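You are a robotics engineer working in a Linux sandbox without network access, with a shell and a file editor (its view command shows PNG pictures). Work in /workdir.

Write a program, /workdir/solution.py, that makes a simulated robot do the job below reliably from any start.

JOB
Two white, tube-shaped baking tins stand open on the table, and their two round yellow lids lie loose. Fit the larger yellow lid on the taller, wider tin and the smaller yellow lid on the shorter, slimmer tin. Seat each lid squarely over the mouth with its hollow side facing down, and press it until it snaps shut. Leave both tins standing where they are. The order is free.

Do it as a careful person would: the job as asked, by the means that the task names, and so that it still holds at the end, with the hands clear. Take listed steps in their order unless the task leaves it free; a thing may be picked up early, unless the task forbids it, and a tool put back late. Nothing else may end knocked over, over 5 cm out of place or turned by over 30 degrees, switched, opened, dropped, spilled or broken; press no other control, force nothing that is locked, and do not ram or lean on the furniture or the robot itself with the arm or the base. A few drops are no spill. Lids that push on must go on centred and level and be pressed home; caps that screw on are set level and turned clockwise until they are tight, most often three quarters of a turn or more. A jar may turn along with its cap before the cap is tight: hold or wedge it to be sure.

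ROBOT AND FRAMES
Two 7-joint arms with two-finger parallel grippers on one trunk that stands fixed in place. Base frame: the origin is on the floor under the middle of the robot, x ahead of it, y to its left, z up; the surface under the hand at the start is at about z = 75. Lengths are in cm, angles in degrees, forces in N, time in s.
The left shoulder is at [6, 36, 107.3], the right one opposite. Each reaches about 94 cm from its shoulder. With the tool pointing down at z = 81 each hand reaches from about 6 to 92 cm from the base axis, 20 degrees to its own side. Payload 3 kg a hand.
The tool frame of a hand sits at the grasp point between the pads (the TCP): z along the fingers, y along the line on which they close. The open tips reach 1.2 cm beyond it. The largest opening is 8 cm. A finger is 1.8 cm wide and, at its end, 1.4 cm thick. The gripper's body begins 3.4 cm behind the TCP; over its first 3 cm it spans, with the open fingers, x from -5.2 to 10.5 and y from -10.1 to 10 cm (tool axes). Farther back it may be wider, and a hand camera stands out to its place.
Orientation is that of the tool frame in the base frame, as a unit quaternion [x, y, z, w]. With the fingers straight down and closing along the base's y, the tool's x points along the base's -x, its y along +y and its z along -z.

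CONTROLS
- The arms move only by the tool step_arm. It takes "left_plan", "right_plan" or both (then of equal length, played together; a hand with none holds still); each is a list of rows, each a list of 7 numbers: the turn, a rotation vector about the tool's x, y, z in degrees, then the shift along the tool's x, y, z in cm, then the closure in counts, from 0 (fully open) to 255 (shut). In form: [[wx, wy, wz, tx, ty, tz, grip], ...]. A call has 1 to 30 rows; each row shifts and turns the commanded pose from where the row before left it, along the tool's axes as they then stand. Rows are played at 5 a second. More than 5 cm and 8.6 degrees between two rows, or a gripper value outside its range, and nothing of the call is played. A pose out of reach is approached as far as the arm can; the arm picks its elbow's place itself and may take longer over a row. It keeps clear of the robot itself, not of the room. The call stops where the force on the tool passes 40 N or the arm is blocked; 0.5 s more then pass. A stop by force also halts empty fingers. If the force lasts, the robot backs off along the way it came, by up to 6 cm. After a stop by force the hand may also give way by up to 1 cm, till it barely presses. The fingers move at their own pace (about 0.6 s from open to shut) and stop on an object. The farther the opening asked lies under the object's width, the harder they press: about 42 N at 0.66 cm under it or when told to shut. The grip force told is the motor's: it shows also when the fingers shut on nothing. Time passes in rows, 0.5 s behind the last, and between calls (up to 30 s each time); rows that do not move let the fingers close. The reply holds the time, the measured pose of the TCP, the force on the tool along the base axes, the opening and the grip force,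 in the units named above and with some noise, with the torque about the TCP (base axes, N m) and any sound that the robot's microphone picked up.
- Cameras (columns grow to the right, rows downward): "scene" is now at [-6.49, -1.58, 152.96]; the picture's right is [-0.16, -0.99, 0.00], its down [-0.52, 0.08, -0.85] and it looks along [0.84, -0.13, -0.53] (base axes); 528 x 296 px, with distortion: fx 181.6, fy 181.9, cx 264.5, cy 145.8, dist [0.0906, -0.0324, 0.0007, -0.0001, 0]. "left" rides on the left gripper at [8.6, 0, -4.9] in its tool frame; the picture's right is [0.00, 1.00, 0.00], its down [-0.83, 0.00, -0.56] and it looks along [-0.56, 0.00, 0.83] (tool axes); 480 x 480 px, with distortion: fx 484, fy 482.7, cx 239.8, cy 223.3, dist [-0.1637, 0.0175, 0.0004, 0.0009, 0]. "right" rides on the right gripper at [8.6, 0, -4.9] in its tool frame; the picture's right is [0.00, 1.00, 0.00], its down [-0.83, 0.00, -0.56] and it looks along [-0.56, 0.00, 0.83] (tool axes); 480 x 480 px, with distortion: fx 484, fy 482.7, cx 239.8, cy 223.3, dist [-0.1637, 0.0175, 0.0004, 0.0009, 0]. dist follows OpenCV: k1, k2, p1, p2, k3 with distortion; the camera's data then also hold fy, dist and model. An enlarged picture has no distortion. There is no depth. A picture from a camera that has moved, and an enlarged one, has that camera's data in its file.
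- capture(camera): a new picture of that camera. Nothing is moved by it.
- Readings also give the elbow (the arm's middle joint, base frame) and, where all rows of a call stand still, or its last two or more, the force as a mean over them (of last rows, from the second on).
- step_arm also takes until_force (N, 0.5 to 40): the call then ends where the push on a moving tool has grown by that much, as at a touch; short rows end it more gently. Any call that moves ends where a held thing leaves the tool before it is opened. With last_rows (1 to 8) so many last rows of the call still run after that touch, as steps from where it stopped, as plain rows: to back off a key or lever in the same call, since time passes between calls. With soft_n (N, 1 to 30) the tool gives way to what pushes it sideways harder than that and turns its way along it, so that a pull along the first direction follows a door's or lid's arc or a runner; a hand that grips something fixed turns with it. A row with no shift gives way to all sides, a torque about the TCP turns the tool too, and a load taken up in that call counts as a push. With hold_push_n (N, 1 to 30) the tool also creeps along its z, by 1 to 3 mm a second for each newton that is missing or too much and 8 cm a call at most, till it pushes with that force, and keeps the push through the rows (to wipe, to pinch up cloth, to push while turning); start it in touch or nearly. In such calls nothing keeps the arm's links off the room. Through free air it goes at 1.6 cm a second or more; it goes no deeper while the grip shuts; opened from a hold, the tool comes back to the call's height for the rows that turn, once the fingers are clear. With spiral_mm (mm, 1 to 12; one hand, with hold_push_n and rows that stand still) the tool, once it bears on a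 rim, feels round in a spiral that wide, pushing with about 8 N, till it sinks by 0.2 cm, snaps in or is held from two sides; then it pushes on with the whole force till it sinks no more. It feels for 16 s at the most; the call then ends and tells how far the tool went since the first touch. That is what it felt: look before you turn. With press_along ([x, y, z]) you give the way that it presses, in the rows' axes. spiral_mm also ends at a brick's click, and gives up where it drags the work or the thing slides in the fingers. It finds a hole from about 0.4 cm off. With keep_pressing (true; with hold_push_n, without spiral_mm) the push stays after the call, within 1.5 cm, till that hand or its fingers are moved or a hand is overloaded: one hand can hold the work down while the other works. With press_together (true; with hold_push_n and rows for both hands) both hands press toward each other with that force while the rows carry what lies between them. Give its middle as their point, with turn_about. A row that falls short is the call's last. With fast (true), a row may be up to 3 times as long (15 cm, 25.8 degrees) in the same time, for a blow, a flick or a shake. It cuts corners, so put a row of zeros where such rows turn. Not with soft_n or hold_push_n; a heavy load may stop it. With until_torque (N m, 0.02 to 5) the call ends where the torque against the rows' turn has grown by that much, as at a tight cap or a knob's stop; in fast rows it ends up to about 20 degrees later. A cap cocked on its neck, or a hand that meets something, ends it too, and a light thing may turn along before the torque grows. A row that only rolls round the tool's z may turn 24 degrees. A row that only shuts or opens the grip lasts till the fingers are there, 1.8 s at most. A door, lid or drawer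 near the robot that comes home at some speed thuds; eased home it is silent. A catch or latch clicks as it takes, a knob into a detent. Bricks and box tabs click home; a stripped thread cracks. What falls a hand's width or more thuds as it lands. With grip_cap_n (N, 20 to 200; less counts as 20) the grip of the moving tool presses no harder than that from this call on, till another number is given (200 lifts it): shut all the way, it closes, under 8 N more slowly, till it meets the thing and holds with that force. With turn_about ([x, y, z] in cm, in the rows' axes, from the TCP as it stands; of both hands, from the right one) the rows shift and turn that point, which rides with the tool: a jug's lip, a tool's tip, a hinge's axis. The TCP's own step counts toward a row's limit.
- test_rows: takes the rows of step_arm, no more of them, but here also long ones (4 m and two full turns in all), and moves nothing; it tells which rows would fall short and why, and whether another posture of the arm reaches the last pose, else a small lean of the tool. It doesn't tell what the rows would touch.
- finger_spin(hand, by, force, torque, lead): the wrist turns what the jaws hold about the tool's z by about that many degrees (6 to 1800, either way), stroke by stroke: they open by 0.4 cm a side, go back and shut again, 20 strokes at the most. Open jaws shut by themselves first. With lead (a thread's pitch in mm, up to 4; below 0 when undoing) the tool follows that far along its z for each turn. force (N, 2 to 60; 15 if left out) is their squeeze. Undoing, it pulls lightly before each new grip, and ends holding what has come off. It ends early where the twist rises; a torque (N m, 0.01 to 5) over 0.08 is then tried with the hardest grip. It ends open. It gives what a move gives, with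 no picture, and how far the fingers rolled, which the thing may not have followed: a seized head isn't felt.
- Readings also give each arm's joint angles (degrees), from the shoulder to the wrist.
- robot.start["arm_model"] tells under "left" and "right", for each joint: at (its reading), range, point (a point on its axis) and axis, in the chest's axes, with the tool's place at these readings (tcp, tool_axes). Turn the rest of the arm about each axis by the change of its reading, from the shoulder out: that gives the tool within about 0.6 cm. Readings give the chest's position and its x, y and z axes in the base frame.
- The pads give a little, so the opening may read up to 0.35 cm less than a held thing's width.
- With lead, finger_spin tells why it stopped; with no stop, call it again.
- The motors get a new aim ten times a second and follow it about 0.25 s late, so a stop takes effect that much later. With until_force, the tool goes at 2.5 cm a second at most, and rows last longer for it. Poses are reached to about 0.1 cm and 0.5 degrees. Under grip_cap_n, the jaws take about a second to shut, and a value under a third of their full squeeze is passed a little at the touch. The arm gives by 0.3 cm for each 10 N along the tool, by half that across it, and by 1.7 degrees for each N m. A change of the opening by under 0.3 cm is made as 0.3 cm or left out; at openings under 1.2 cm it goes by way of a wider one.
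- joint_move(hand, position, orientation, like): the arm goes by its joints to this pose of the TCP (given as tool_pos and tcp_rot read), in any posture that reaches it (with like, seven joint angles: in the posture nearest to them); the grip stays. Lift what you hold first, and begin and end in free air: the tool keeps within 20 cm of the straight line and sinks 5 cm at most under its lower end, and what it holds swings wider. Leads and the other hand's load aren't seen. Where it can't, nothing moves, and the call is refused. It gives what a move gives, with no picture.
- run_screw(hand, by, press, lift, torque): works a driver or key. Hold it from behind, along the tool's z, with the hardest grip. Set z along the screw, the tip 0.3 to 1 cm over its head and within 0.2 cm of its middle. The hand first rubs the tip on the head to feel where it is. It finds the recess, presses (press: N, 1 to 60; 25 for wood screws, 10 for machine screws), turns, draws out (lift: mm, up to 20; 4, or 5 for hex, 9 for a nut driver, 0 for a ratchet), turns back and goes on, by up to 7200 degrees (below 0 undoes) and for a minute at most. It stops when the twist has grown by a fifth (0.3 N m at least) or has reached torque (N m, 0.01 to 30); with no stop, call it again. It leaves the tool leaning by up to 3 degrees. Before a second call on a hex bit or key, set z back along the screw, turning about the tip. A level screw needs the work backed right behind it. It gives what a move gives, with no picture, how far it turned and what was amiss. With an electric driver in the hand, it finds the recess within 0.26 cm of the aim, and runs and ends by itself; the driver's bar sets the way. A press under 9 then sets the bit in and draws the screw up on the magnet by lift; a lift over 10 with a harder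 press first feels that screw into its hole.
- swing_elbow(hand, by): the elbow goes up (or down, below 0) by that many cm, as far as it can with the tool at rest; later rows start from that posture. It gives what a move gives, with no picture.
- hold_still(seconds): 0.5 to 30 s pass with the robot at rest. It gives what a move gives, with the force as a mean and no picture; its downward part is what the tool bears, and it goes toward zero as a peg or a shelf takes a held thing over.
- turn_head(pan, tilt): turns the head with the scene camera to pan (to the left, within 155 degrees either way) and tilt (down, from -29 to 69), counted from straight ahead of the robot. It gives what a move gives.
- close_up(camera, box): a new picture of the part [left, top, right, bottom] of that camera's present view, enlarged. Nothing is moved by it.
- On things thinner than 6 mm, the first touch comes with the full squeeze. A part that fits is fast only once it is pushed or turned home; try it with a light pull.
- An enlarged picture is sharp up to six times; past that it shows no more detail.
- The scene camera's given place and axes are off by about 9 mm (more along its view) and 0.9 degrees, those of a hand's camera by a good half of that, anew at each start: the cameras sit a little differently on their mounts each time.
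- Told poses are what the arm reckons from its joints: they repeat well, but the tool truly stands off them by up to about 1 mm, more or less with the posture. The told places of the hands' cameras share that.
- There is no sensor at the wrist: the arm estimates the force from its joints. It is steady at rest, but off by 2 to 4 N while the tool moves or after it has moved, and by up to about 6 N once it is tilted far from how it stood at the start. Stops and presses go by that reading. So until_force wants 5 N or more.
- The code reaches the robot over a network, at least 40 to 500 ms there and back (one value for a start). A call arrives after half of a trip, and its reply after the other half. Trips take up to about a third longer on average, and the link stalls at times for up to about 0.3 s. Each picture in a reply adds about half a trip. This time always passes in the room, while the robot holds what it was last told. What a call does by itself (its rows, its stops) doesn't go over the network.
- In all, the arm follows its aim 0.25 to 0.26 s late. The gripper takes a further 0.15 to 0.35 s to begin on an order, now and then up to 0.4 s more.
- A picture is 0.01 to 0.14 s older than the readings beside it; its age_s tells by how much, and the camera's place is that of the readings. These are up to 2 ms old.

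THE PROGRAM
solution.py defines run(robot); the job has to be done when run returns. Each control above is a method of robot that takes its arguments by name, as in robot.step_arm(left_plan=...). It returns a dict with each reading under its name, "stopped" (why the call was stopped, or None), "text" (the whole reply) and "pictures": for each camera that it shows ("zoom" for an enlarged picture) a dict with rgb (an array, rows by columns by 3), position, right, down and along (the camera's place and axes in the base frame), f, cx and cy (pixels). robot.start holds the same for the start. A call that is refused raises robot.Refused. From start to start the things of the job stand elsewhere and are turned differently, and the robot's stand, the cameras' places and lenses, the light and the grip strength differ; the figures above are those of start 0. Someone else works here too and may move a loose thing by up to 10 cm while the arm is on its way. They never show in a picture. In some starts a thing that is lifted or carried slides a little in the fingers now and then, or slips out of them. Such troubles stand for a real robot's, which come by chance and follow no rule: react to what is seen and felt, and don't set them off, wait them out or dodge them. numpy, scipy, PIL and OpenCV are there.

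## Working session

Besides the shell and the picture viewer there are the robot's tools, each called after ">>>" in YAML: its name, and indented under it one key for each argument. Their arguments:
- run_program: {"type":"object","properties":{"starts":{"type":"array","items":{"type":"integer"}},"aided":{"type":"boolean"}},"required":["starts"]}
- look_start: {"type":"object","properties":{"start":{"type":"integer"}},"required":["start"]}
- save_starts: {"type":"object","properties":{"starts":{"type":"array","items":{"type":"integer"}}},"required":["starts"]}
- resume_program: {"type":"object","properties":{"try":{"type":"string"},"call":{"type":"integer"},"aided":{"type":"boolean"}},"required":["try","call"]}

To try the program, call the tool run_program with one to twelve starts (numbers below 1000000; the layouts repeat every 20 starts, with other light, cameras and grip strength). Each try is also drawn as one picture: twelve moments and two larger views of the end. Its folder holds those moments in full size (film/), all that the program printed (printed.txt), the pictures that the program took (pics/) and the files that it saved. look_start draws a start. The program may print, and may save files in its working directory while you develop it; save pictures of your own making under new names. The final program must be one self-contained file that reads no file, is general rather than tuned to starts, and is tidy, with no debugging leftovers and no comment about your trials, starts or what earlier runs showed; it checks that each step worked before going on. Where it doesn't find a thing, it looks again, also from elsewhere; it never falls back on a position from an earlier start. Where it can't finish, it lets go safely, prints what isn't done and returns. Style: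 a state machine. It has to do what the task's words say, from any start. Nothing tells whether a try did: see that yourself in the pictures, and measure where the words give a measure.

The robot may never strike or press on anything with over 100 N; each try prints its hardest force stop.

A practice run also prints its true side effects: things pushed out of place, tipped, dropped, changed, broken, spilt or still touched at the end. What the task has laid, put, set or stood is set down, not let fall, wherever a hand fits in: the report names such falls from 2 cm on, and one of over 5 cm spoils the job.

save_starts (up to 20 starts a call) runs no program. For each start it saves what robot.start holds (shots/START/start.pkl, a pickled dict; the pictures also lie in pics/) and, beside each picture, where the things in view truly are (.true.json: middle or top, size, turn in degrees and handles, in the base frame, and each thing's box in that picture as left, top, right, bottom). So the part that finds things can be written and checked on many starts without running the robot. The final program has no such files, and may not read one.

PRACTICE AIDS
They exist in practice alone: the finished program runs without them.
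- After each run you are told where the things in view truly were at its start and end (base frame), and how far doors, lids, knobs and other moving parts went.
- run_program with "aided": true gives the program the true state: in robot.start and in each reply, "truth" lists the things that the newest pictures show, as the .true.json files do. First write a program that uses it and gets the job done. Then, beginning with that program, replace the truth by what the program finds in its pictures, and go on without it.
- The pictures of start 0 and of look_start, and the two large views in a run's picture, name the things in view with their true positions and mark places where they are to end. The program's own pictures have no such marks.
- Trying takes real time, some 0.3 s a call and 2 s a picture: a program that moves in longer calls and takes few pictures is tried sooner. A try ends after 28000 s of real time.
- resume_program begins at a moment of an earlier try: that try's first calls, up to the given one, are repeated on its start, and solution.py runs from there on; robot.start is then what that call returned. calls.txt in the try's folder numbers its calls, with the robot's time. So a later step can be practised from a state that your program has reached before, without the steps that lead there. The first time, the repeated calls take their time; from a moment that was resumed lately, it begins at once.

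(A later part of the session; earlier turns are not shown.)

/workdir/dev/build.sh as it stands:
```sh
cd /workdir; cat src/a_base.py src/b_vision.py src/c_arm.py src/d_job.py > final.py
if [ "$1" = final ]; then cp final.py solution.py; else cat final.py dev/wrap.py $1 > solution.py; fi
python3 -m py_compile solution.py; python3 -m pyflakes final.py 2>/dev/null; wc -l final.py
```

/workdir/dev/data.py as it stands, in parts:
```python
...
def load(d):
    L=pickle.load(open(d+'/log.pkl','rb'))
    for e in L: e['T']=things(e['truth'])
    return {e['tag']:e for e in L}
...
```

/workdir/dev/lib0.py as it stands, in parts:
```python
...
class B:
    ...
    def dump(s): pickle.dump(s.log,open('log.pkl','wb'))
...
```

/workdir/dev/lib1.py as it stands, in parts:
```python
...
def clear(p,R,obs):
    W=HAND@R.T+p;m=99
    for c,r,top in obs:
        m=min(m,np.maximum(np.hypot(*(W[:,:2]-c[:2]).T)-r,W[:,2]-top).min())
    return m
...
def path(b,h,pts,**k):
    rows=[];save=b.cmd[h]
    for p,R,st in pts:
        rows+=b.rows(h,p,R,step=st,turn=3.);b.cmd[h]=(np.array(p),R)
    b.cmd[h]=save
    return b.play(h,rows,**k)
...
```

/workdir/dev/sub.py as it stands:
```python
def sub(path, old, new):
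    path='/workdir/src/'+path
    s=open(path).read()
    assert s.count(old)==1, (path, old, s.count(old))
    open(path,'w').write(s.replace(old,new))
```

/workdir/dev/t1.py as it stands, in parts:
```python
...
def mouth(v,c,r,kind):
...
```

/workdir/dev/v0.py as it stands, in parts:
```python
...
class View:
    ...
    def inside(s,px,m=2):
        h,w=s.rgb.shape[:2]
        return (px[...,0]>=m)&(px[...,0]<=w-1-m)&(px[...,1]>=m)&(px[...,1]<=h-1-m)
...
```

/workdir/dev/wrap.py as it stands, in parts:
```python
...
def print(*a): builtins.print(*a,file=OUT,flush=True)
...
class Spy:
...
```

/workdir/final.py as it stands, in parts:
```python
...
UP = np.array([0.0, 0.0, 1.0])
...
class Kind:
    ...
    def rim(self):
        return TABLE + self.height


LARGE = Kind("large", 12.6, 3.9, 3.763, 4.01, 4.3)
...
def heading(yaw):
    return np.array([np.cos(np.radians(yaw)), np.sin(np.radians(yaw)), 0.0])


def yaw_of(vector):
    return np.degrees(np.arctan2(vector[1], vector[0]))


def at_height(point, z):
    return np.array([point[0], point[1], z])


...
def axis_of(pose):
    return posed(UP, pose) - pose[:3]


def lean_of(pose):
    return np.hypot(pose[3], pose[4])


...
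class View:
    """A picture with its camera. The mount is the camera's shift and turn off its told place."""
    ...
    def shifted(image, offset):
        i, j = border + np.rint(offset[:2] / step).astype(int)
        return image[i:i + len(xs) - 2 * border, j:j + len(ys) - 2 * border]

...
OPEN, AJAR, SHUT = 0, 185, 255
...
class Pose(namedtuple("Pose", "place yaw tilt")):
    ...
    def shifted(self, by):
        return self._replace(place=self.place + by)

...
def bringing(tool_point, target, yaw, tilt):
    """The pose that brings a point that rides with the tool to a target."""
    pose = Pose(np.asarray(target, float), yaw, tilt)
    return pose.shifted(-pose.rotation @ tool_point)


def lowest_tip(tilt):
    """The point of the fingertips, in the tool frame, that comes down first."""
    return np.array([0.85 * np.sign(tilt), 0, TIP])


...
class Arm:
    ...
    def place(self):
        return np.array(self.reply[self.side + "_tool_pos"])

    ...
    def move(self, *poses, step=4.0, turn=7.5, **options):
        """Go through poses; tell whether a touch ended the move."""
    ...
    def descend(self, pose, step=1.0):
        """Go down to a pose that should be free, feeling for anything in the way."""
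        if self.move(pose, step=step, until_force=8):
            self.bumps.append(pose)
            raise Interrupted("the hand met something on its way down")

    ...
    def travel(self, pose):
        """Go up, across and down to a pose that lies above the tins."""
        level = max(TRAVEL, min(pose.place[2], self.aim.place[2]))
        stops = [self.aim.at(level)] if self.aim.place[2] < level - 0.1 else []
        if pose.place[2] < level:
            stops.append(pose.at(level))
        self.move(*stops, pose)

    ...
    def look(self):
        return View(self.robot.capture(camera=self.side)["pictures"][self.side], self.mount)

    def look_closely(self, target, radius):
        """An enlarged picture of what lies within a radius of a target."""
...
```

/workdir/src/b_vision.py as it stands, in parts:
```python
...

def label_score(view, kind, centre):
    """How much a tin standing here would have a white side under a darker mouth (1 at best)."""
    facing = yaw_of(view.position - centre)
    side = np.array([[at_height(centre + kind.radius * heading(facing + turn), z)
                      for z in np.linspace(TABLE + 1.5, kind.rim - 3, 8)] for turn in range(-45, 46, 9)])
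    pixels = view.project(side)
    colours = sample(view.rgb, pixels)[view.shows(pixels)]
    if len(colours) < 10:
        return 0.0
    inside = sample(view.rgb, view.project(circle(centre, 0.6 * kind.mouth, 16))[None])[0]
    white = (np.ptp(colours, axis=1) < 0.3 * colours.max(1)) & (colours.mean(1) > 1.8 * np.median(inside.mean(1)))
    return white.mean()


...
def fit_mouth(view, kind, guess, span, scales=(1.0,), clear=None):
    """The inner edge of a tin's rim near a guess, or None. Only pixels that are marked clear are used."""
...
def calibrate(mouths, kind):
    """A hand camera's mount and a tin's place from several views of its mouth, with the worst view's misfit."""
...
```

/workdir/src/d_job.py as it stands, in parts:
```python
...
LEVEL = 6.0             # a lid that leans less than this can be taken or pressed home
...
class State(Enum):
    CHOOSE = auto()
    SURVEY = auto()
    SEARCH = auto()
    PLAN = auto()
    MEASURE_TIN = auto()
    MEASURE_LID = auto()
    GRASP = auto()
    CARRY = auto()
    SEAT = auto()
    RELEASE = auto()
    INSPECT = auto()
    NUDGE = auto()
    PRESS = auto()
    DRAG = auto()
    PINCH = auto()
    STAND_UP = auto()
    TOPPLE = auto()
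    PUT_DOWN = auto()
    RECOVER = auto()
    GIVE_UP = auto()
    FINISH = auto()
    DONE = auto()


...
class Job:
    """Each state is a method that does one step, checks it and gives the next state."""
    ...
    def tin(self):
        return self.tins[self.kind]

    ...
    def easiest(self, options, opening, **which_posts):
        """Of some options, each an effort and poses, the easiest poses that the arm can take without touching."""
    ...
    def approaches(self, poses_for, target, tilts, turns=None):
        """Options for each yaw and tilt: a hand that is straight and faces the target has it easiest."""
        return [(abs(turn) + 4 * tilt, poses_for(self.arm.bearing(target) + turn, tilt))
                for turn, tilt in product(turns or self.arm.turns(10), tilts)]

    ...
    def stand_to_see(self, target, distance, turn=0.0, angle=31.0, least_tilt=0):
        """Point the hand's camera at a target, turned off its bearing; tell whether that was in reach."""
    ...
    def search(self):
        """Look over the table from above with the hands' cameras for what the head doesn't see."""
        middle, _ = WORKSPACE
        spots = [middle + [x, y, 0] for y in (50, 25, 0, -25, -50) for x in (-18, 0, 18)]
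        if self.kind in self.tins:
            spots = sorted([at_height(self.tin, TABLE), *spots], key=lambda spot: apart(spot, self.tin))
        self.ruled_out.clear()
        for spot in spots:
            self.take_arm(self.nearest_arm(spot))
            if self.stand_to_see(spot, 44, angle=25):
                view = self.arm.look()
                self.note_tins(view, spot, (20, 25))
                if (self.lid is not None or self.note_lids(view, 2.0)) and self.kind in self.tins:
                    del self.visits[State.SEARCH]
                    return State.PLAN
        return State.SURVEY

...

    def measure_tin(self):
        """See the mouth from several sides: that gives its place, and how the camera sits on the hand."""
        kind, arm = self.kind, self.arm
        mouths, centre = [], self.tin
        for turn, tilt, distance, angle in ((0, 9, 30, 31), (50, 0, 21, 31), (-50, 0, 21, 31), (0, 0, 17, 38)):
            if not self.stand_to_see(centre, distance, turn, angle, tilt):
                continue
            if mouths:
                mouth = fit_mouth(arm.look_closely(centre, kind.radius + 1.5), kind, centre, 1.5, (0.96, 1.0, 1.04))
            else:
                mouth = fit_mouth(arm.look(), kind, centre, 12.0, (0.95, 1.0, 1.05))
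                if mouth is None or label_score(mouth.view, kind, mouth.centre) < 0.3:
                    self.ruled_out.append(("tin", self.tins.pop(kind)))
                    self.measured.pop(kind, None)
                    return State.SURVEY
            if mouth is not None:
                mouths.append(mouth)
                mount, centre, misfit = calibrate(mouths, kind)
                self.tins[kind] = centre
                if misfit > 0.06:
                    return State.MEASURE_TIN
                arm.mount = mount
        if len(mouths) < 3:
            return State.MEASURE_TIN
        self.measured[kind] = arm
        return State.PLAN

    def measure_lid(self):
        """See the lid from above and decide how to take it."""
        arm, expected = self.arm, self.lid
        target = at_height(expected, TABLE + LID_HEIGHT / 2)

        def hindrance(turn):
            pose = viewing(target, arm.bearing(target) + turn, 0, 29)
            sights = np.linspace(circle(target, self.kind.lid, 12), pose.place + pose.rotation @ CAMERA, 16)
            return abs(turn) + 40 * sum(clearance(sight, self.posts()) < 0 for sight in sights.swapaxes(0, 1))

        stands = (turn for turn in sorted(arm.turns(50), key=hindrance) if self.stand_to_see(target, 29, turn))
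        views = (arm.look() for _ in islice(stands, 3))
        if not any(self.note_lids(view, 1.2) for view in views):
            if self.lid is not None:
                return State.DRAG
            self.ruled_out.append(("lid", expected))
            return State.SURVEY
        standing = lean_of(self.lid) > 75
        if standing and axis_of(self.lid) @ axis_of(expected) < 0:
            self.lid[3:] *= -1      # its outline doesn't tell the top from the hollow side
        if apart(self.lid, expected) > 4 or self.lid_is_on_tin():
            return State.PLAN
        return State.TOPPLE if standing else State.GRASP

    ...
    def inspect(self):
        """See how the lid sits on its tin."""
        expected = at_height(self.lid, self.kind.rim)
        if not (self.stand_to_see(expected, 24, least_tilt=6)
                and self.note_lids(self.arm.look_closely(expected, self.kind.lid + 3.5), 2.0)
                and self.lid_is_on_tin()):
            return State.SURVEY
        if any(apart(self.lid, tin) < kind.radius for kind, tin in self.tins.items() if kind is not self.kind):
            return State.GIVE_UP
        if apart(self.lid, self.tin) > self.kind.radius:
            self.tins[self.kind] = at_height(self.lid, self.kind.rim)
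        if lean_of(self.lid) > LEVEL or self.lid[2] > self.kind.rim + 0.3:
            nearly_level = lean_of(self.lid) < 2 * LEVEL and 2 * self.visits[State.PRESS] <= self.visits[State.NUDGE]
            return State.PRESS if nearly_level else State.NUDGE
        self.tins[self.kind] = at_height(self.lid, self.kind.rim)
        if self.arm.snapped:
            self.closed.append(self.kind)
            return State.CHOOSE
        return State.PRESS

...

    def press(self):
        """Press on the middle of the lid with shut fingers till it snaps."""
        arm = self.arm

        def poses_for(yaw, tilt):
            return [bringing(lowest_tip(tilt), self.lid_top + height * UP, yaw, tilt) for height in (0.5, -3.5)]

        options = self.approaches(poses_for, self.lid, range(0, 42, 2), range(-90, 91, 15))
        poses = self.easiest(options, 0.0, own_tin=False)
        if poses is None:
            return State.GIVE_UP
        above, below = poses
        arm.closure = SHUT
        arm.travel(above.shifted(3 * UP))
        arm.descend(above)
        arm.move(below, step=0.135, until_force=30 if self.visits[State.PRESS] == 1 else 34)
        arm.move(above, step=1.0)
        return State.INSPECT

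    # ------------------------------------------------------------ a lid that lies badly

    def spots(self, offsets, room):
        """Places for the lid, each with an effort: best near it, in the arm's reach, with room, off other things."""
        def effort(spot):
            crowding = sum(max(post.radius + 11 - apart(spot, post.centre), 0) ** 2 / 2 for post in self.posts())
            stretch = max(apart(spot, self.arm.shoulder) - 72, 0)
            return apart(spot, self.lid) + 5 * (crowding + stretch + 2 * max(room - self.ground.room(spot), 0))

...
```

```bash
cd /workdir && python3 - <<'E'
import sys;sys.path.insert(0,'dev')
from sub import sub
sub('b_vision.py','''def label_score(view, kind, centre):
    """How much a tin standing here would have a white side under a darker mouth (1 at best)."""''','''def label_score(view, kind, centre, contrast=1.8):
    """How much a tin standing here would have a white side under a mouth that is darker by a contrast (1 at best)."""''')
sub('b_vision.py','''    white = (np.ptp(colours, axis=1) < 0.3 * colours.max(1)) & (colours.mean(1) > 1.8 * np.median(inside.mean(1)))
    return white.mean()''','''    bright = colours.mean(1) > contrast * np.median(inside.mean(1))
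    return np.mean(bright & (np.ptp(colours, axis=1) < 0.3 * colours.max(1)))''')
s=open('src/d_job.py').read()
a=s.index('    def measure_tin(self):');b=s.index('    def measure_lid(self):')
s=s[:a]+'''    def measure_tin(self):
        """See the mouth from several sides: that gives its place, and how the camera sits on the hand."""
        kind, arm = self.kind, self.arm
        stands = (turn for turn in (0, 40, -40) if self.stand_to_see(self.tin, 30, turn, least_tilt=9))
        sights = (fit_mouth(arm.look(), kind, self.tin, 12.0, (0.95, 1.0, 1.05)) for _ in stands)
        first = next((mouth for mouth in sights if mouth and label_score(mouth.view, kind, mouth.centre, 1.3) > 0.4), None)
        if first is not None:
            mouths, centre = [first], first.centre
            for turn, distance, angle in ((50, 21, 31), (-50, 21, 31), (0, 17, 38)):
                if self.stand_to_see(centre, distance, turn, angle):
                    view = arm.look_closely(centre, kind.radius + 1.5)
                    mouths += filter(None, [fit_mouth(view, kind, centre, 1.5, (0.96, 1.0, 1.04))])
                    mount, centre, misfit = calibrate(mouths, kind)
                    if misfit > 0.06:
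                        break
                    arm.mount = mount
            else:
                if len(mouths) > 2:
                    self.tins[kind], self.measured[kind] = centre, arm
                    return State.PLAN
            if self.visits[State.MEASURE_TIN] % 2:
                return State.MEASURE_TIN
        self.ruled_out.append(("tin", self.tins.pop(kind)))
        self.measured.pop(kind, None)
        return State.SURVEY

'''+s[b:]
open('/tmp/d_job_try.py','w').write(s)
E
sed -n '/def measure_tin/,/def measure_lid/p' /tmp/d_job_try.py | head -5
```

```text
    def measure_tin(self):
        """See the mouth from several sides: that gives its place, and how the camera sits on the hand."""
        kind, arm = self.kind, self.arm
        stands = (turn for turn in (0, 40, -40) if self.stand_to_see(self.tin, 30, turn, least_tilt=9))
        sights = (fit_mouth(arm.look(), kind, self.tin, 12.0, (0.95, 1.0, 1.05)) for _ in stands)
```

```bash
cd /workdir && python3 - <<'E'
import sys;sys.path.insert(0,'dev')
from sub import sub
s=open('src/d_job.py').read()
a=s.index('    def measure_tin(self):');b=s.index('    def measure_lid(self):')
s=s[:a]+'''    def measure_tin(self):
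        """Find the tin with the hand's camera and measure it; what fails that twice is no such tin."""
        kind, arm, mount = self.kind, self.arm, self.arm.mount
        for _ in range(2):
            mouth = self.recognise_tin()
            if mouth is None:
                break
            centre = self.triangulate(mouth)
            if centre is not None:
                self.tins[kind], self.measured[kind] = centre, arm
                return State.PLAN
            arm.mount = mount
        self.ruled_out.append(("tin", self.tins.pop(kind)))
        self.measured.pop(kind, None)
        return State.SURVEY

    def recognise_tin(self):
        """The tin's mouth, seen from one side or another near where it is expected, or None."""
        for turn in (0, 40, -40):
            if self.stand_to_see(self.tin, 30, turn, least_tilt=9):
                mouth = fit_mouth(self.arm.look(), self.kind, self.tin, 12.0, (0.95, 1.0, 1.05))
                if mouth is not None and label_score(mouth.view, self.kind, mouth.centre, 1.3) > 0.4:
                    return mouth
        return None

    def triangulate(self, first):
        """The mouth's middle from more views, or None. They also tell how the camera sits on the hand."""
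        kind, arm, mouths = self.kind, self.arm, [first]
        arm.mount, centre, misfit = calibrate(mouths, kind)
        for turn, distance, angle in ((50, 21, 31), (-50, 21, 31), (0, 17, 38)):
            if misfit < 0.06 and self.stand_to_see(centre, distance, turn, angle):
                mouth = fit_mouth(arm.look_closely(centre, kind.radius + 1.5), kind, centre, 1.5, (0.96, 1.0, 1.04))
                if mouth is not None:
                    mouths.append(mouth)
                    arm.mount, centre, misfit = calibrate(mouths, kind)
        return centre if misfit < 0.06 and len(mouths) > 2 else None

'''+s[b:]
open('src/d_job.py','w').write(s)
sub('d_job.py','''        self.ruled_out.clear()
        for spot in spots:''','''        for spot in spots:''')
sub('d_job.py','''                    return State.PLAN
        return State.SURVEY

    def plan''','''                    return State.PLAN
        self.ruled_out.clear()
        return State.SURVEY

    def plan''')
E
bash dev/build.sh
cat > dev/mk_resume.py <<'E'
# writes /tmp/r.py: starts at INSPECT with the mount and tin of an earlier run
import pickle,sys
sys.path.insert(0,'.')
from final import *
run_,x,y=sys.argv[1],float(sys.argv[2]),float(sys.argv[3])
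L=pickle.load(open(f'runs/{run_}/log.pkl','rb'))
c=np.array([x,y,87.6]);ms=[];mount=np.zeros(6)
for i in (2,4,6,8):
    m=fit_mouth(View(L[i]['pic'],mount),LARGE,c,2.0,(0.96,1,1.04));ms.append(m)
    mount,c,mis=calibrate(ms,LARGE)
open('/tmp/r0.py','w').write(f'MOUNT=np.array({mount.tolist()});TIN=np.array({c.tolist()})\n')
print(mount,c,mis)
E
python3 dev/mk_resume.py 056_start246 86.7 5.7
cat > dev/y1.py <<'E'

def run(robot):
    sp=Spy(robot);j=Job(sp);a=j.arm;a.mount=MOUNT;j.kind=LARGE;j.waiting=[];j.tins={LARGE:TIN.copy()};j.measured={LARGE:a}
    j.lid=np.r_[TIN,0,0]
    class G:
        def clutter(s,p): return 0
    j.ground=G()
    def show():
        j.inspect();print('   low side yaw',round(yaw_of(axis_of(j.lid))),'off',(j.lid[:2]-TIN[:2]).round(2))
    def high(share,force,slide=0.0):
        up=-heading(yaw_of(axis_of(j.lid)));r=share*4.0
        spot=j.lid_top+r*up+r*np.tan(np.radians(lean_of(j.lid)))*UP
        def poses_for(yaw,tilt): return [bringing(lowest_tip(tilt),spot+h*UP+slide*(0.5-h)/2*up,yaw,tilt) for h in (0.5,-2.0)]
        above,below=j.easiest(j.approaches(poses_for,j.lid,range(0,42,2),range(-90,91,15)),0.0,own_tin=False)
        a.closure=SHUT;a.travel(above.shifted(3*UP));a.descend(above)
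        t=a.move(below,step=0.135,until_force=force)
        print('high',share,force,'tilt',above.tilt,'sank',round(above.place[2]-0.5-a.place[2],2),t,a.reply['left_force'],a.snapped)
        a.move(above,step=1.0)
    try: script(j,a,show,high)
    except Exception: print(traceback.format_exc())
    pickle.dump(sp.log,open('log.pkl','wb'))
    for e in sp.log: cv2.imwrite(e['tag']+'.png',e['pic']['rgb'][:,:,::-1])
E
cat > /tmp/r1.py <<'E'
def script(j,a,show,high):
    show();high(0.7,10);show()
    if lean_of(j.lid)>4: high(0.7,20);show()
    if lean_of(j.lid)>4: high(0.8,30,0.5);show()
E
bash dev/build.sh "/tmp/r0.py dev/y1.py /tmp/r1.py"; sed -n '62,64p;70,72p' runs/056_start246/calls.txt
```

```text
1314 final.py
[-0.04566797  0.00430185 -0.81441593 -0.56024314 -0.33972682 -0.57867758] [86.56379731  5.72150312 87.6       ] 0.02886444042552605
1314 final.py
62 85.5 s step_arm
63 86.9 s step_arm
64 87.0 s capture
70 97.7 s step_arm
71 99.4 s step_arm
72 99.4 s capture
```

>>> resume_program:
  try: "056_start246"
  call: 62

```text
start 246: the program ran to its end; ended at 100 s after 11 calls; force stops 0; side effects: none; picture: runs/057_start246/film.png
truly, at the start (base frame, cm): cocoa tin middle [86.7, 5.7, 81.3], turned 149.0 degrees; empty baking powder tin middle [66.6, -21.2, 80.0], turned 109.0 degrees; lid middle [65.0, 21.0, 75.9], turned -90.0 degrees; lid middle [87.0, 32.0, 85.3], turned -80.0 degrees; lid middle [63.0, -7.0, 75.9], turned -90.0 degrees; choc spread jar middle [87.0, 32.0, 80.5], turned -80.0 degrees; teaspoon middle [85.0, 20.0, 75.7], turned -15.0 degrees
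truly, at the end (base frame, cm): cocoa tin middle [86.8, 5.5, 81.3], turned 151.0 degrees; empty baking powder tin middle [66.6, -21.2, 80.0], turned 109.0 degrees; lid middle [86.7, 5.5, 87.1], turned -86.0 degrees; lid middle [87.0, 32.0, 85.3], turned -80.0 degrees; teaspoon middle [85.0, 20.0, 75.7], turned -15.0 degrees; mug middle [103.9, 6.3, 79.8], turned -20.0 degrees; choc spread jar middle [87.0, 32.0, 80.5], turned -80.0 degrees; lid middle [63.0, -7.0, 75.9], turned -90.0 degrees; salt drum middle [111.4, 20.5, 84.0], turned -65.0 degrees; steel mixing bowl middle [107.6, -18.5, 80.2], turned -90.0 degrees
```

```bash
cd /workdir && cat runs/057_start246/out.txt | cut -c1-150
```

```text
0/2 Tl INSPECT>PRESS lid [86.47  5.65 88.15] 8
   low side yaw 155 off [-0.09 -0.07]
high 0.7 10 tilt 32 sank 1.39 False [0.2, 0.8, 5.6] False
8/4 Tl INSPECT>PRESS lid [86.55  5.64 87.23] 0
   low side yaw 91 off [-0.01 -0.08]
```

>>> resume_program:
  try: "056_start246"
  call: 102

```text
start 246: the program ran to its end; ended at 177 s after 27 calls; force stops 0; side effects: none; picture: runs/058_start246/film.png
truly, at the start (base frame, cm): cocoa tin middle [86.7, 5.7, 81.3], turned 149.0 degrees; empty baking powder tin middle [66.6, -21.2, 80.0], turned 109.0 degrees; lid middle [65.0, 21.0, 75.9], turned -90.0 degrees; lid middle [87.0, 32.0, 85.3], turned -80.0 degrees; lid middle [63.0, -7.0, 75.9], turned -90.0 degrees; choc spread jar middle [87.0, 32.0, 80.5], turned -80.0 degrees; teaspoon middle [85.0, 20.0, 75.7], turned -15.0 degrees
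truly, at the end (base frame, cm): cocoa tin middle [86.9, 5.4, 81.3], turned 152.0 degrees; empty baking powder tin middle [66.6, -21.2, 80.0], turned 109.0 degrees; lid middle [86.8, 5.4, 87.1], turned -83.0 degrees; teaspoon middle [85.0, 20.0, 75.7], turned -15.0 degrees; lid middle [87.0, 32.0, 85.3], turned -80.0 degrees; mug middle [103.9, 6.3, 79.8], turned -20.0 degrees; choc spread jar middle [87.0, 32.0, 80.5], turned -80.0 degrees; lid middle [63.0, -7.0, 75.9], turned -90.0 degrees; salt drum middle [111.4, 20.5, 84.0], turned -65.0 degrees; steel mixing bowl middle [107.6, -18.5, 80.2], turned -90.0 degrees; chocolate-smeared mug middle [119.5, 0.8, 79.8], turned -39.0 degrees
```

>>> resume_program:
  try: "056_start246"
  call: 54

```text
start 246: the program ran to its end; ended at 97 s after 19 calls; force stops 0; side effects: none; picture: runs/059_start246/film.png
truly, at the start (base frame, cm): cocoa tin middle [86.7, 5.7, 81.3], turned 149.0 degrees; empty baking powder tin middle [66.6, -21.2, 80.0], turned 109.0 degrees; lid middle [65.0, 21.0, 75.9], turned -90.0 degrees; lid middle [87.0, 32.0, 85.3], turned -80.0 degrees; lid middle [63.0, -7.0, 75.9], turned -90.0 degrees; choc spread jar middle [87.0, 32.0, 80.5], turned -80.0 degrees; teaspoon middle [85.0, 20.0, 75.7], turned -15.0 degrees
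truly, at the end (base frame, cm): cocoa tin middle [86.7, 5.7, 81.3], turned 149.0 degrees; empty baking powder tin middle [66.6, -21.2, 80.0], turned 109.0 degrees; lid middle [86.6, 5.7, 88.4], turned -87.0 degrees; lid middle [87.0, 32.0, 85.3], turned -80.0 degrees; teaspoon middle [85.0, 20.0, 75.7], turned -15.0 degrees; mug middle [103.9, 6.3, 79.8], turned -20.0 degrees; choc spread jar middle [87.0, 32.0, 80.5], turned -80.0 degrees; lid middle [63.0, -7.0, 75.9], turned -90.0 degrees; salt drum middle [111.4, 20.5, 84.0], turned -65.0 degrees; steel mixing bowl middle [107.6, -18.5, 80.2], turned -90.0 degrees
```

>>> resume_program:
  try: "056_start246"
  call: 46

```text
start 246: the program ran to its end; ended at 98 s after 27 calls; force stops 0; side effects: none; picture: runs/060_start246/film.png
truly, at the start (base frame, cm): cocoa tin middle [86.7, 5.7, 81.3], turned 149.0 degrees; empty baking powder tin middle [66.6, -21.2, 80.0], turned 109.0 degrees; lid middle [65.0, 21.0, 75.9], turned -90.0 degrees; lid middle [87.0, 32.0, 85.3], turned -80.0 degrees; lid middle [63.0, -7.0, 75.9], turned -90.0 degrees; choc spread jar middle [87.0, 32.0, 80.5], turned -80.0 degrees; teaspoon middle [85.0, 20.0, 75.7], turned -15.0 degrees
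truly, at the end (base frame, cm): cocoa tin middle [86.3, 5.9, 81.3], turned 146.0 degrees; empty baking powder tin middle [66.6, -21.2, 80.0], turned 109.0 degrees; lid middle [86.2, 6.0, 88.5], turned -88.0 degrees; lid middle [87.0, 32.0, 85.3], turned -80.0 degrees; teaspoon middle [85.0, 20.0, 75.7], turned -15.0 degrees; mug middle [103.9, 6.3, 79.8], turned -20.0 degrees; choc spread jar middle [87.0, 32.0, 80.5], turned -80.0 degrees; lid middle [63.0, -7.0, 75.9], turned -90.0 degrees; salt drum middle [111.4, 20.5, 84.0], turned -65.0 degrees; steel mixing bowl middle [107.6, -18.5, 80.2], turned -90.0 degrees
```

```bash
cd /workdir && for r in 058 059 060; do echo == $r; cat runs/${r}_start246/out.txt | cut -c1-150; done
```

```text
== 058
0/2 Tl INSPECT>PRESS lid [86.63  5.53 88.12] 8
   low side yaw 157 off [ 0.06 -0.19]
high 0.7 10 tilt 32 sank 0.1 True [-2.2, 0.7, -0.7] False
8/4 Tl INSPECT>PRESS lid [86.63  5.52 88.14] 8 touch
   low side yaw 159 off [ 0.06 -0.2 ]
high 0.7 20 tilt 32 sank 0.11 True [-1.2, -2.1, 2.6] False
16/6 Tl INSPECT>PRESS lid [86.61  5.53 88.11] 8 touch
   low side yaw 156 off [ 0.05 -0.19]
high 0.8 30 tilt 38 sank 1.44 False [-0.6, -0.5, 4.6] False
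24/8 Tl INSPECT>PRESS lid [86.64  5.54 87.23] 0
   low side yaw 95 off [ 0.07 -0.18]
== 059
0/2 Tl INSPECT>NUDGE lid [86.32  5.81 88.08] 14
   low side yaw 154 off [-0.24  0.09]
high 0.7 10 tilt 32 sank 0.18 True [-0.5, -1.6, -0.7] False
8/4 Tl INSPECT>PRESS lid [86.36  5.79 88.44] 4 touch
   low side yaw 151 off [-0.2   0.07]
high 0.7 20 tilt 32 sank 0.12 True [0.2, -0.2, 0.4] False
16/6 Tl INSPECT>PRESS lid [86.25  5.8  88.63] 1 touch
   low side yaw 160 off [-0.32  0.08]
== 060
0/2 Tl INSPECT>NUDGE lid [86.14  6.07 88.14] 18
   low side yaw 138 off [-0.42  0.35]
high 0.7 10 tilt 30 sank 0.52 True [-0.1, 0.1, -1.2] False
8/4 Tl INSPECT>NUDGE lid [86.07  6.06 88.18] 17 touch
   low side yaw 134 off [-0.49  0.34]
high 0.7 20 tilt 28 sank 0.5 True [-1.5, -0.2, 0.0] False
16/6 Tl INSPECT>NUDGE lid [85.82  6.22 88.16] 19 touch
   low side yaw 137 off [-0.75  0.5 ]
high 0.8 30 tilt 32 sank 0.73 False [-1.8, 0.7, 15.3] False
24/8 Tl INSPECT>PRESS lid [85.96  6.07 88.66] 0
   low side yaw 138 off [-0.6   0.35]
```

```bash
cd /workdir && python3 - <<'E'
import sys;sys.path.insert(0,'dev')
from sub import sub
sub('d_job.py','''    NUDGE = auto()
''','''    NUDGE = auto()
    FLATTEN = auto()
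''')
sub('d_job.py','''            nearly_level = lean_of(self.lid) < 2 * LEVEL and 2 * self.visits[State.PRESS] <= self.visits[State.NUDGE]
            return State.PRESS if nearly_level else State.NUDGE''','''            drawn_up = lean_of(self.lid) < 1.8 * LEVEL and 2 * self.visits[State.FLATTEN] <= self.visits[State.NUDGE]
            return State.FLATTEN if drawn_up else State.NUDGE''')
s=open('src/d_job.py').read()
a=s.index('    def press(self):');b=s.index('    # ------------------------------------------------------------ a lid that lies badly')
s=s[:a]+'''    def push_down(self, spot, way, force):
        """Push a spot of the lid along a way with shut fingers, up to a force."""
        arm = self.arm

        def poses_for(yaw, tilt):
            return [bringing(lowest_tip(tilt), place, yaw, tilt) for place in (spot + 0.5 * UP, spot + way)]

        options = self.approaches(poses_for, spot, range(0, 42, 2), range(-90, 91, 15))
        poses = self.easiest(options, 0.0, own_tin=False)
        if poses is None:
            return State.GIVE_UP
        above, below = poses
        arm.closure = SHUT
        arm.travel(above.shifted(3 * UP))
        arm.descend(above)
        arm.move(below, step=0.135, until_force=force)
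        arm.move(above, step=1.0)
        return State.INSPECT

    def flatten(self):
        """A lid that is caught on the rim at a slight lean: push its high side down and outward over the rim."""
        lean, uphill = lean_of(self.lid), -heading(yaw_of(axis_of(self.lid)))
        spot = self.lid_top + 0.75 * self.kind.skirt * min(lean / LEVEL, 1) * (uphill + np.radians(lean) * UP)
        return self.push_down(spot, at_height(spot + 0.3 * uphill, self.kind.rim + 0.45) - spot, 30)

    def press(self):
        """Press on the middle of the lid till it snaps."""
        return self.push_down(self.lid_top, -3.5 * UP, 30 if self.visits[State.PRESS] == 1 else 34)

'''+s[b:]
open('src/d_job.py','w').write(s)
E
cat > /tmp/only_large.py <<'E'
_i=Job.__init__
def _j(s,r): _i(s,r); s.waiting=[LARGE]
Job.__init__=_j
E
bash dev/build.sh /tmp/only_large.py
```

```text
1325 final.py
```

>>> run_program:
  starts: [246,226,266,286,306,326,245,265]

```text
start 246: the program ran to its end; ended at 355 s after 260 calls; force stops 1, the hardest at 40 N; side effects: none; picture: runs/061_start246/film.png
truly, at the start (base frame, cm): cocoa tin middle [86.7, 5.7, 81.3], turned 149.0 degrees; empty baking powder tin middle [66.6, -21.2, 80.0], turned 109.0 degrees; lid middle [65.0, 21.0, 75.9], turned -90.0 degrees; lid middle [87.0, 32.0, 85.3], turned -80.0 degrees; lid middle [63.0, -7.0, 75.9], turned -90.0 degrees; choc spread jar middle [87.0, 32.0, 80.5], turned -80.0 degrees; teaspoon middle [85.0, 20.0, 75.7], turned -15.0 degrees
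truly, at the end (base frame, cm): cocoa tin middle [86.7, 5.6, 81.3], turned 150.0 degrees; empty baking powder tin middle [66.6, -21.2, 80.0], turned 109.0 degrees
truly, parts that move: kitchen scale tare button slides from 0 (shut) to 2 (open) mm: -0 at the start, -0 to -0 on the way, -0 at the end

start 226: the program ran to its end; ended at 113 s after 82 calls; force stops 0; side effects: none; picture: runs/061_start226/film.png
truly, at the start (base frame, cm): cocoa tin middle [86.7, 5.7, 81.3], turned 149.0 degrees; empty baking powder tin middle [66.6, -21.2, 80.0], turned 109.0 degrees; lid middle [65.0, 21.0, 75.9], turned -90.0 degrees; lid middle [63.0, -7.0, 75.9], turned -90.0 degrees; lid middle [87.0, 32.0, 85.3], turned -80.0 degrees; choc spread jar middle [87.0, 32.0, 80.5], turned -80.0 degrees; teaspoon middle [85.0, 20.0, 75.7], turned -15.0 degrees
truly, at the end (base frame, cm): cocoa tin middle [86.8, 5.6, 81.3], turned 150.0 degrees; empty baking powder tin middle [66.6, -21.2, 80.0], turned 109.0 degrees

start 266: the program ran to its end; ended at 128 s after 74 calls; force stops 0; side effects: none; picture: runs/061_start266/film.png
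truly, at the start (base frame, cm): cocoa tin middle [86.7, 5.7, 81.3], turned 149.0 degrees; empty baking powder tin middle [66.6, -21.2, 80.0], turned 109.0 degrees; lid middle [65.0, 21.0, 75.9], turned -90.0 degrees; lid middle [63.0, -7.0, 75.9], turned -90.0 degrees; lid middle [87.0, 32.0, 85.3], turned -80.0 degrees
truly, at the end (base frame, cm): cocoa tin middle [86.8, 5.7, 81.3], turned 148.0 degrees; empty baking powder tin middle [66.6, -21.2, 80.0], turned 109.0 degrees

start 286: the program ran to its end; ended at 161 s after 114 calls; force stops 0; side effects: none; picture: runs/061_start286/film.png
truly, at the start (base frame, cm): cocoa tin middle [86.7, 5.7, 81.3], turned 149.0 degrees; empty baking powder tin middle [66.6, -21.2, 80.0], turned 109.0 degrees; lid middle [65.0, 21.0, 75.9], turned -90.0 degrees; lid middle [87.0, 32.0, 85.3], turned -80.0 degrees; lid middle [63.0, -7.0, 75.9], turned -90.0 degrees; choc spread jar middle [87.0, 32.0, 80.5], turned -80.0 degrees; teaspoon middle [85.0, 20.0, 75.7], turned -15.0 degrees
truly, at the end (base frame, cm): cocoa tin middle [87.3, 4.1, 81.3], turned 152.0 degrees; empty baking powder tin middle [66.6, -21.2, 80.0], turned 109.0 degrees

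start 306: the program ran to its end; ended at 284 s after 204 calls; force stops 0; side effects: none; picture: runs/061_start306/film.png
truly, at the start (base frame, cm): cocoa tin middle [86.7, 5.7, 81.3], turned 149.0 degrees; empty baking powder tin middle [66.6, -21.2, 80.0], turned 109.0 degrees; lid middle [65.0, 21.0, 75.9], turned -90.0 degrees; lid middle [87.0, 32.0, 85.3], turned -80.0 degrees; choc spread jar middle [87.0, 32.0, 80.5], turned -80.0 degrees; lid middle [63.0, -7.0, 75.9], turned -90.0 degrees; teaspoon middle [85.0, 20.0, 75.7], turned -15.0 degrees
truly, at the end (base frame, cm): cocoa tin middle [86.7, 5.7, 81.3], turned 149.0 degrees; empty baking powder tin middle [66.6, -21.2, 80.0], turned 109.0 degrees
truly, parts that move: kitchen scale tare button slides from 0 (shut) to 2 (open) mm: -0 at the start, -0 to -0 on the way, -0 at the end; dial turns from 0 (shut) to 355 (open) degrees: 0 at the start, 0 to 0 on the way, 0 at the end

start 326: the program ran to its end; ended at 123 s after 74 calls; force stops 0; side effects: none; picture: runs/061_start326/film.png
truly, at the start (base frame, cm): cocoa tin middle [86.7, 5.7, 81.3], turned 149.0 degrees; empty baking powder tin middle [66.6, -21.2, 80.0], turned 109.0 degrees; lid middle [63.0, -7.0, 75.9], turned -90.0 degrees; lid middle [65.0, 21.0, 75.9], turned -90.0 degrees; lid middle [87.0, 32.0, 85.3], turned -80.0 degrees
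truly, at the end (base frame, cm): cocoa tin middle [86.8, 5.6, 81.3], turned 148.0 degrees; empty baking powder tin middle [66.6, -21.2, 80.0], turned 109.0 degrees

start 245: the program ran to its end; ended at 77 s after 56 calls; force stops 0; side effects: none; picture: runs/061_start245/film.png
truly, at the start (base frame, cm): cocoa tin middle [88.0, 11.2, 81.3], turned -149.0 degrees; empty baking powder tin middle [63.4, -22.9, 80.0], turned 39.0 degrees; lid middle [65.0, 26.0, 75.9], turned -90.0 degrees; lid middle [63.0, -2.0, 75.9], turned -90.0 degrees
truly, at the end (base frame, cm): cocoa tin middle [88.0, 11.2, 81.3], turned -149.0 degrees; empty baking powder tin middle [63.4, -22.9, 80.0], turned 39.0 degrees

start 265: the program ran to its end; ended at 72 s after 58 calls; force stops 0; side effects: none; picture: runs/061_start265/film.png
truly, at the start (base frame, cm): cocoa tin middle [88.0, 11.2, 81.3], turned -149.0 degrees; empty baking powder tin middle [63.4, -22.9, 80.0], turned 39.0 degrees; lid middle [65.0, 26.0, 75.9], turned -90.0 degrees; lid middle [87.0, 37.0, 85.3], turned -80.0 degrees; lid middle [63.0, -2.0, 75.9], turned -90.0 degrees; choc spread jar middle [87.0, 37.0, 80.5], turned -80.0 degrees; teaspoon middle [85.0, 25.0, 75.7], turned -15.0 degrees
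truly, at the end (base frame, cm): cocoa tin middle [88.0, 11.2, 81.3], turned -148.0 degrees; empty baking powder tin middle [63.4, -22.9, 80.0], turned 39.0 degrees
```

```bash
cd /workdir && for s in 246 226 266 286 306 326 245 265; do echo == $s; grep -E " T[lr] |large lid is|Giving" runs/061_start$s/out.txt | grep -v -E "SURVEY>PLAN|MEASURE_|NUDGE>INSPECT$|SEAT>REL|RELEASE>INS|RECOVER>SURVEY|FLATTEN>INSPECT$|FINISH" | sed 's/(left hand): the held thing left.*/LOST/' | cut -c1-140; done
```

```text
== 246
18/15 Tl GRASP>None lid [65.28 20.75 75.96] 0 touch (left hand): the force on the tool passed its limit a
46/23 Tl GRASP>CARRY lid [65.92 20.3  75.95] 0 held [-1.41  0.    1.77] [0. 0.] w7.81 g18.3 y-22 t0 touch
66/23 Tl CARRY>None tin [86.55  5.74] held [-1.41  0.    1.77] [0. 0.] w7.52 g0.0 y-22 t2 thud LOST
76/31 Tl GRASP>CARRY lid [65.51 19.81 75.94] 0 held [-1.52 -0.09  1.8 ] [-0.1  0. ] w7.74 g17.8 y-22 t0 touch
96/32 Tl CARRY>SEAT tin [86.51  5.73] held [-2.12 -0.1   2.  ] [-0.5  1.3] w7.58 g17.8 y-21 t14
104/35 Tl INSPECT>NUDGE lid [86.32  5.86 88.04] 16
112/37 Tl INSPECT>FLATTEN lid [86.44  5.77 88.02] 8
120/39 Tl INSPECT>NUDGE lid [86.45  5.72 88.03] 8
128/41 Tl INSPECT>FLATTEN lid [86.47  5.69 88.  ] 8
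136/43 Tl INSPECT>NUDGE lid [86.45  5.67 87.97] 8
144/45 Tl INSPECT>NUDGE lid [86.47  5.67 88.  ] 8
152/47 Tl INSPECT>FLATTEN lid [86.46  5.69 88.  ] 8
160/49 Tl INSPECT>NUDGE lid [86.43  5.67 87.97] 8
168/51 Tl INSPECT>NUDGE lid [86.45  5.67 88.  ] 8
176/53 Tl INSPECT>FLATTEN lid [86.47  5.69 88.01] 8
184/55 Tl INSPECT>NUDGE lid [86.46  5.67 87.96] 8
192/57 Tl INSPECT>NUDGE lid [86.48  5.69 88.  ] 8
200/59 Tl INSPECT>FLATTEN lid [86.44  5.67 88.01] 8
208/61 Tl INSPECT>NUDGE lid [86.45  5.67 88.01] 8
216/63 Tl INSPECT>NUDGE lid [86.45  5.67 88.01] 8
224/65 Tl INSPECT>FLATTEN lid [86.48  5.66 88.  ] 8
232/67 Tl INSPECT>NUDGE lid [86.44  5.64 88.01] 8
240/69 Tl INSPECT>NUDGE lid [86.49  5.65 88.01] 8
248/71 Tl INSPECT>FLATTEN lid [86.44  5.65 87.99] 8
256/73 Tl INSPECT>NUDGE lid [86.46  5.62 88.  ] 8
Giving up on the large lid.
259/73 Tl GIVE_UP>CHOOSE
The large lid is NOT fitted.
== 226
18/15 Tl GRASP>CARRY lid [66.23 20.45 75.93] 0 held [-1.52  0.01  1.8 ] [-0.5  0.1] w7.81 g17.9 y-22 t0 touch
38/16 Tl CARRY>SEAT tin [86.7   5.65] held [-1.67 -0.09  2.04] [-0.4  1.8] w7.81 g17.2 y-21 t14
46/19 Tl INSPECT>NUDGE lid [86.49  5.71 88.07] 14
54/21 Tl INSPECT>FLATTEN lid [86.83  5.57 87.82] 7
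62/23 Tl INSPECT>PRESS lid [86.89  5.7  87.82] 5
65/23 Tl PRESS>INSPECT touch
70/25 Tl INSPECT>PRESS lid [86.87  5.68 87.16] 0
73/25 Tl PRESS>INSPECT snap touch
78/27 Tl INSPECT>CHOOSE lid [86.89  5.61 87.03] 0
The large lid is pressed home.
== 266
18/15 Tl GRASP>CARRY lid [66.23 20.86 75.89] 0 held [-1.56 -0.01  1.82] [-0.3  0.1] w7.78 g19.1 y-22 t0 touch
38/16 Tl CARRY>SEAT tin [86.6   5.71] held [-1.68 -0.03  1.97] [-0.4  1.8] w7.78 g18.8 y-21 t14
46/19 Tl INSPECT>NUDGE lid [86.32  5.9  88.03] 18
54/21 Tl INSPECT>FLATTEN lid [86.6  5.7 87.9] 10
62/23 Tl INSPECT>PRESS lid [86.73  5.66 87.14] 0
65/23 Tl PRESS>INSPECT snap touch
70/25 Tl INSPECT>CHOOSE lid [86.75  5.69 87.03] 0
The large lid is pressed home.
== 286
18/15 Tl GRASP>CARRY lid [65.88 20.74 75.95] 0 held [-1.5   0.03  1.8 ] [-0.2  0. ] w7.79 g17.3 y-22 t0 touch
38/16 Tl CARRY>SEAT tin [86.75  5.68] held [-1.76  0.    2.02] [0.  1.7] w7.79 g17.4 y-21 t14
46/19 Tl INSPECT>PRESS lid [86.55  5.9  87.69] 0
49/19 Tl PRESS>INSPECT touch
54/21 Tl INSPECT>PRESS lid [86.58  5.93 87.67] 0
57/21 Tl PRESS>INSPECT touch
62/23 Tl INSPECT>NUDGE lid [86.52  5.78 87.89] 17
70/25 Tl INSPECT>NUDGE lid [86.66  5.52 87.79] 15
78/27 Tl INSPECT>NUDGE lid [86.88  5.02 87.86] 14
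86/29 Tl INSPECT>NUDGE lid [86.9   4.96 87.75] 15
94/31 Tl INSPECT>NUDGE lid [87.14  4.26 87.93] 13
102/33 Tl INSPECT>PRESS lid [87.33  4.13 87.17] 0
105/33 Tl PRESS>INSPECT snap touch
110/35 Tl INSPECT>CHOOSE lid [87.37  4.11 87.03] 0
The large lid is pressed home.
== 306
18/15 Tl GRASP>CARRY lid [66.45 20.34 75.95] 0 held [-1.61 -0.04  1.77] [-0.2  0. ] w7.79 g19.4 y-22 t0 touch
38/15 Tl CARRY>None tin [86.74  5.68] held [-1.61 -0.04  1.77] [-0.2  0. ] w7.48 g36.8 y-21 t10  LOST
39/15 Tl RECOVER>PUT_DOWN
40/15 Tl PUT_DOWN>RELEASE touch
43/16 Tl RELEASE>SURVEY
52/24 Tl GRASP>CARRY lid [68.69 19.61 75.97] 0 held [-1.74 -0.03  1.78] [-0.2  0. ] w7.74 g18.3 y-22 t0 touch
72/24 Tl CARRY>None tin [86.74  5.68] held [-1.74 -0.03  1.78] [-0.2  0. ] w7.53 g0.1 y-22 t3 thud LOST
82/32 Tl GRASP>CARRY lid [66.57 20.41 75.96] 0 held [-1.49 -0.1   1.78] [-0.2  0. ] w7.8 g18.4 y-14 t0 touch
102/32 Tl CARRY>None tin [86.74  5.68] held [-1.49 -0.1   1.78] [-0.2  0. ] w7.07 g0.0 y-20 t14  LOST
112/37 Tr SURVEY>SEARCH tin [86.74  5.68]
116/53 Tr SEARCH>SURVEY tin [86.74  5.68]
159/58 Tr SURVEY>SEARCH tin [86.74  5.68]
163/74 Tr SEARCH>SURVEY tin [86.74  5.68]
200/76 Tr SURVEY>SEARCH tin [86.74  5.68]
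Giving up on the large lid.
204/76 Tr GIVE_UP>CHOOSE
The large lid is NOT fitted.
== 326
18/15 Tl GRASP>CARRY lid [65.92 20.87 75.94] 0 held [-1.5   0.01  1.78] [-0.1  0. ] w7.8 g18.1 y-22 t0 touch
38/16 Tl CARRY>SEAT tin [86.71  5.6 ] held [-1.67 -0.04  1.85] [0.6 0.2] w7.8 g18.1 y-21 t14
46/19 Tl INSPECT>NUDGE lid [86.3   5.89 88.06] 17
54/21 Tl INSPECT>NUDGE lid [86.47  5.74 88.11] 13
62/23 Tl INSPECT>PRESS lid [86.82  5.6  87.46] 5
65/23 Tl PRESS>INSPECT snap touch
70/25 Tl INSPECT>CHOOSE lid [86.81  5.63 87.08] 0
The large lid is pressed home.
== 245
18/14 Tl GRASP>CARRY lid [65.7  25.84 75.98] 0 held [-1.47 -0.03  1.78] [-0.1  0. ] w7.75 g18.0 y-2 t0 touch
36/15 Tl CARRY>SEAT tin [87.94 11.13] held [-1.72 -0.06  1.92] [ 1.2 -0.2] w7.75 g16.7 y-17 t13
44/18 Tl INSPECT>PRESS lid [87.92 11.2  87.15] 0
47/18 Tl PRESS>INSPECT snap touch
52/20 Tl INSPECT>CHOOSE lid [88.01 11.16 87.03] 0
The large lid is pressed home.
== 265
18/15 Tl GRASP>CARRY lid [66.37 25.98 75.94] 0 held [-1.63  0.11  1.78] [-0.3  0. ] w7.76 g18.2 y-10 t0 touch
38/16 Tl CARRY>SEAT tin [88.06 11.21] held [-1.81  0.05  1.86] [ 0.4 -0.1] w7.76 g17.3 y-17 t13
46/19 Tl INSPECT>PRESS lid [88.06 11.11 87.24] 0
49/19 Tl PRESS>INSPECT snap touch
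54/21 Tl INSPECT>CHOOSE lid [88.12 11.13 87.05] 0
The large lid is pressed home.
```

View /workdir/runs/061_start306/film.png

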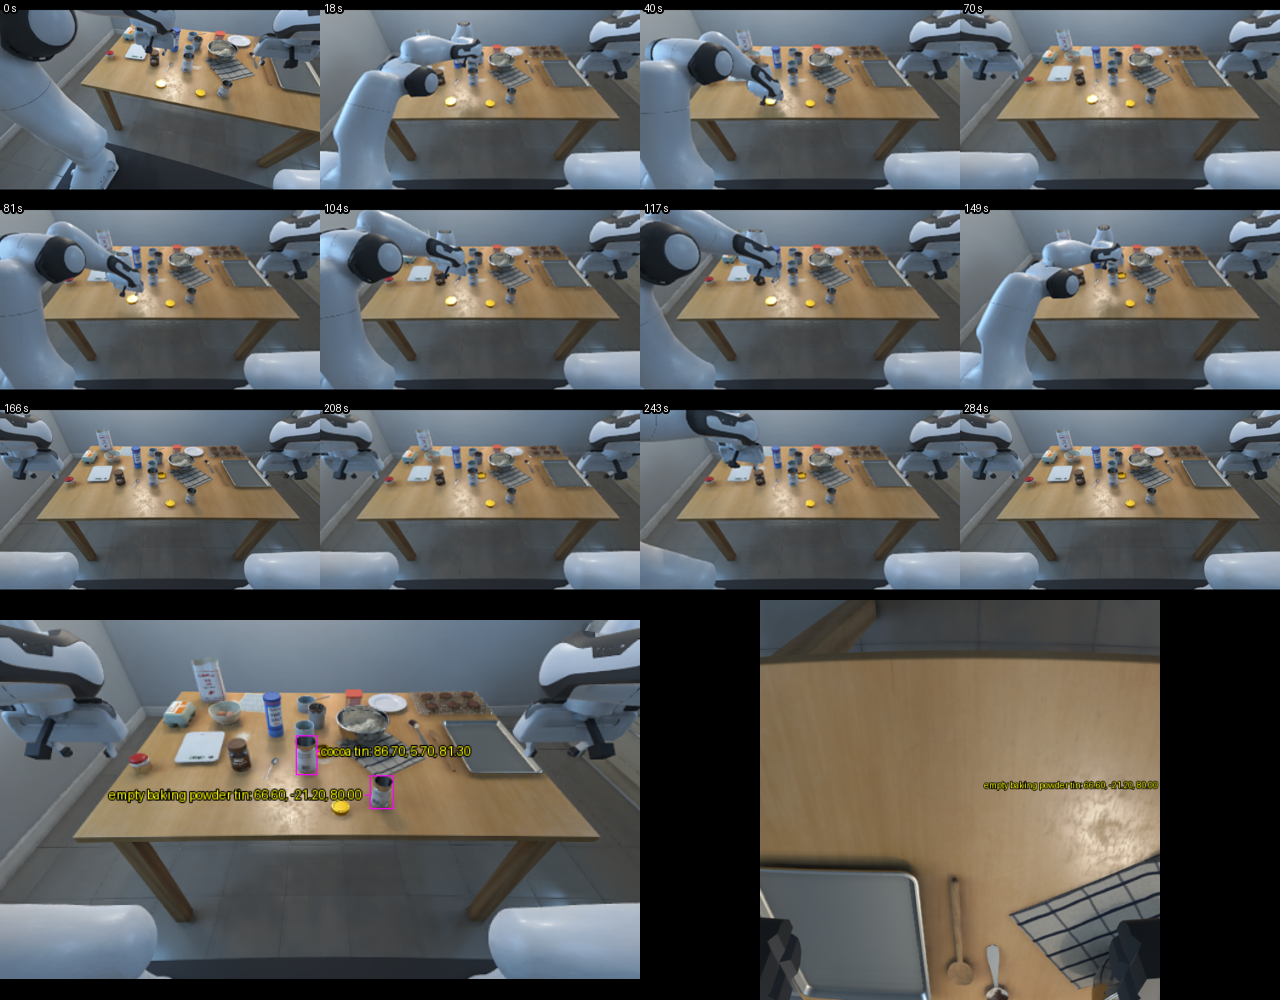

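```bash
cd /workdir && sed -n '/^102/,/^116/p' runs/061_start306/out.txt | cut -c1-200; ls runs/061_start306/*.png | sed -n 31,42p | xargs -n1 basename | tr '\n' ' '; sed -n 100,114p runs/061_start306/calls.txt
```

```text
102/32 Tl CARRY>None tin [86.74  5.68] held [-1.49 -0.1   1.78] [-0.2  0. ] w7.07 g0.0 y-20 t14  (left hand): the held thing left the tool; the comma
CARRY: stopped in row 15 (left hand): the held thing left the tool; the commanded pose is now the measured one
103/32 Tl RECOVER>SURVEY
106/34 Tr SURVEY>PLAN tin [86.74  5.68] lid [98.14 -0.99 74.65] 0
110/35 Tl MEASURE_LID>SURVEY
112/37 Tr SURVEY>SEARCH tin [86.74  5.68]
116/53 Tr SEARCH>SURVEY tin [86.74  5.68]
30GRASP.png 31GRASP.png 32SURVEY.png 33SURVEY.png 34MEASURE_LID.png 35SURVEY.png 36SURVEY.png 37SEARCH.png 38SEARCH.png 39SEARCH.png 40SEARCH.png 41SEARCH.png 100 140.4 s step_arm
101 141.8 s step_arm
102 142.8 s step_arm
103 146.7 s step_arm
104 147.7 s step_arm
105 148.8 s step_arm
106 150.0 s step_arm
107 154.3 s step_arm
108 155.4 s turn_head
109 155.5 s capture
110 155.6 s close_up
111 160.7 s step_arm
112 160.8 s capture
113 164.8 s step_arm
114 165.9 s turn_head
```

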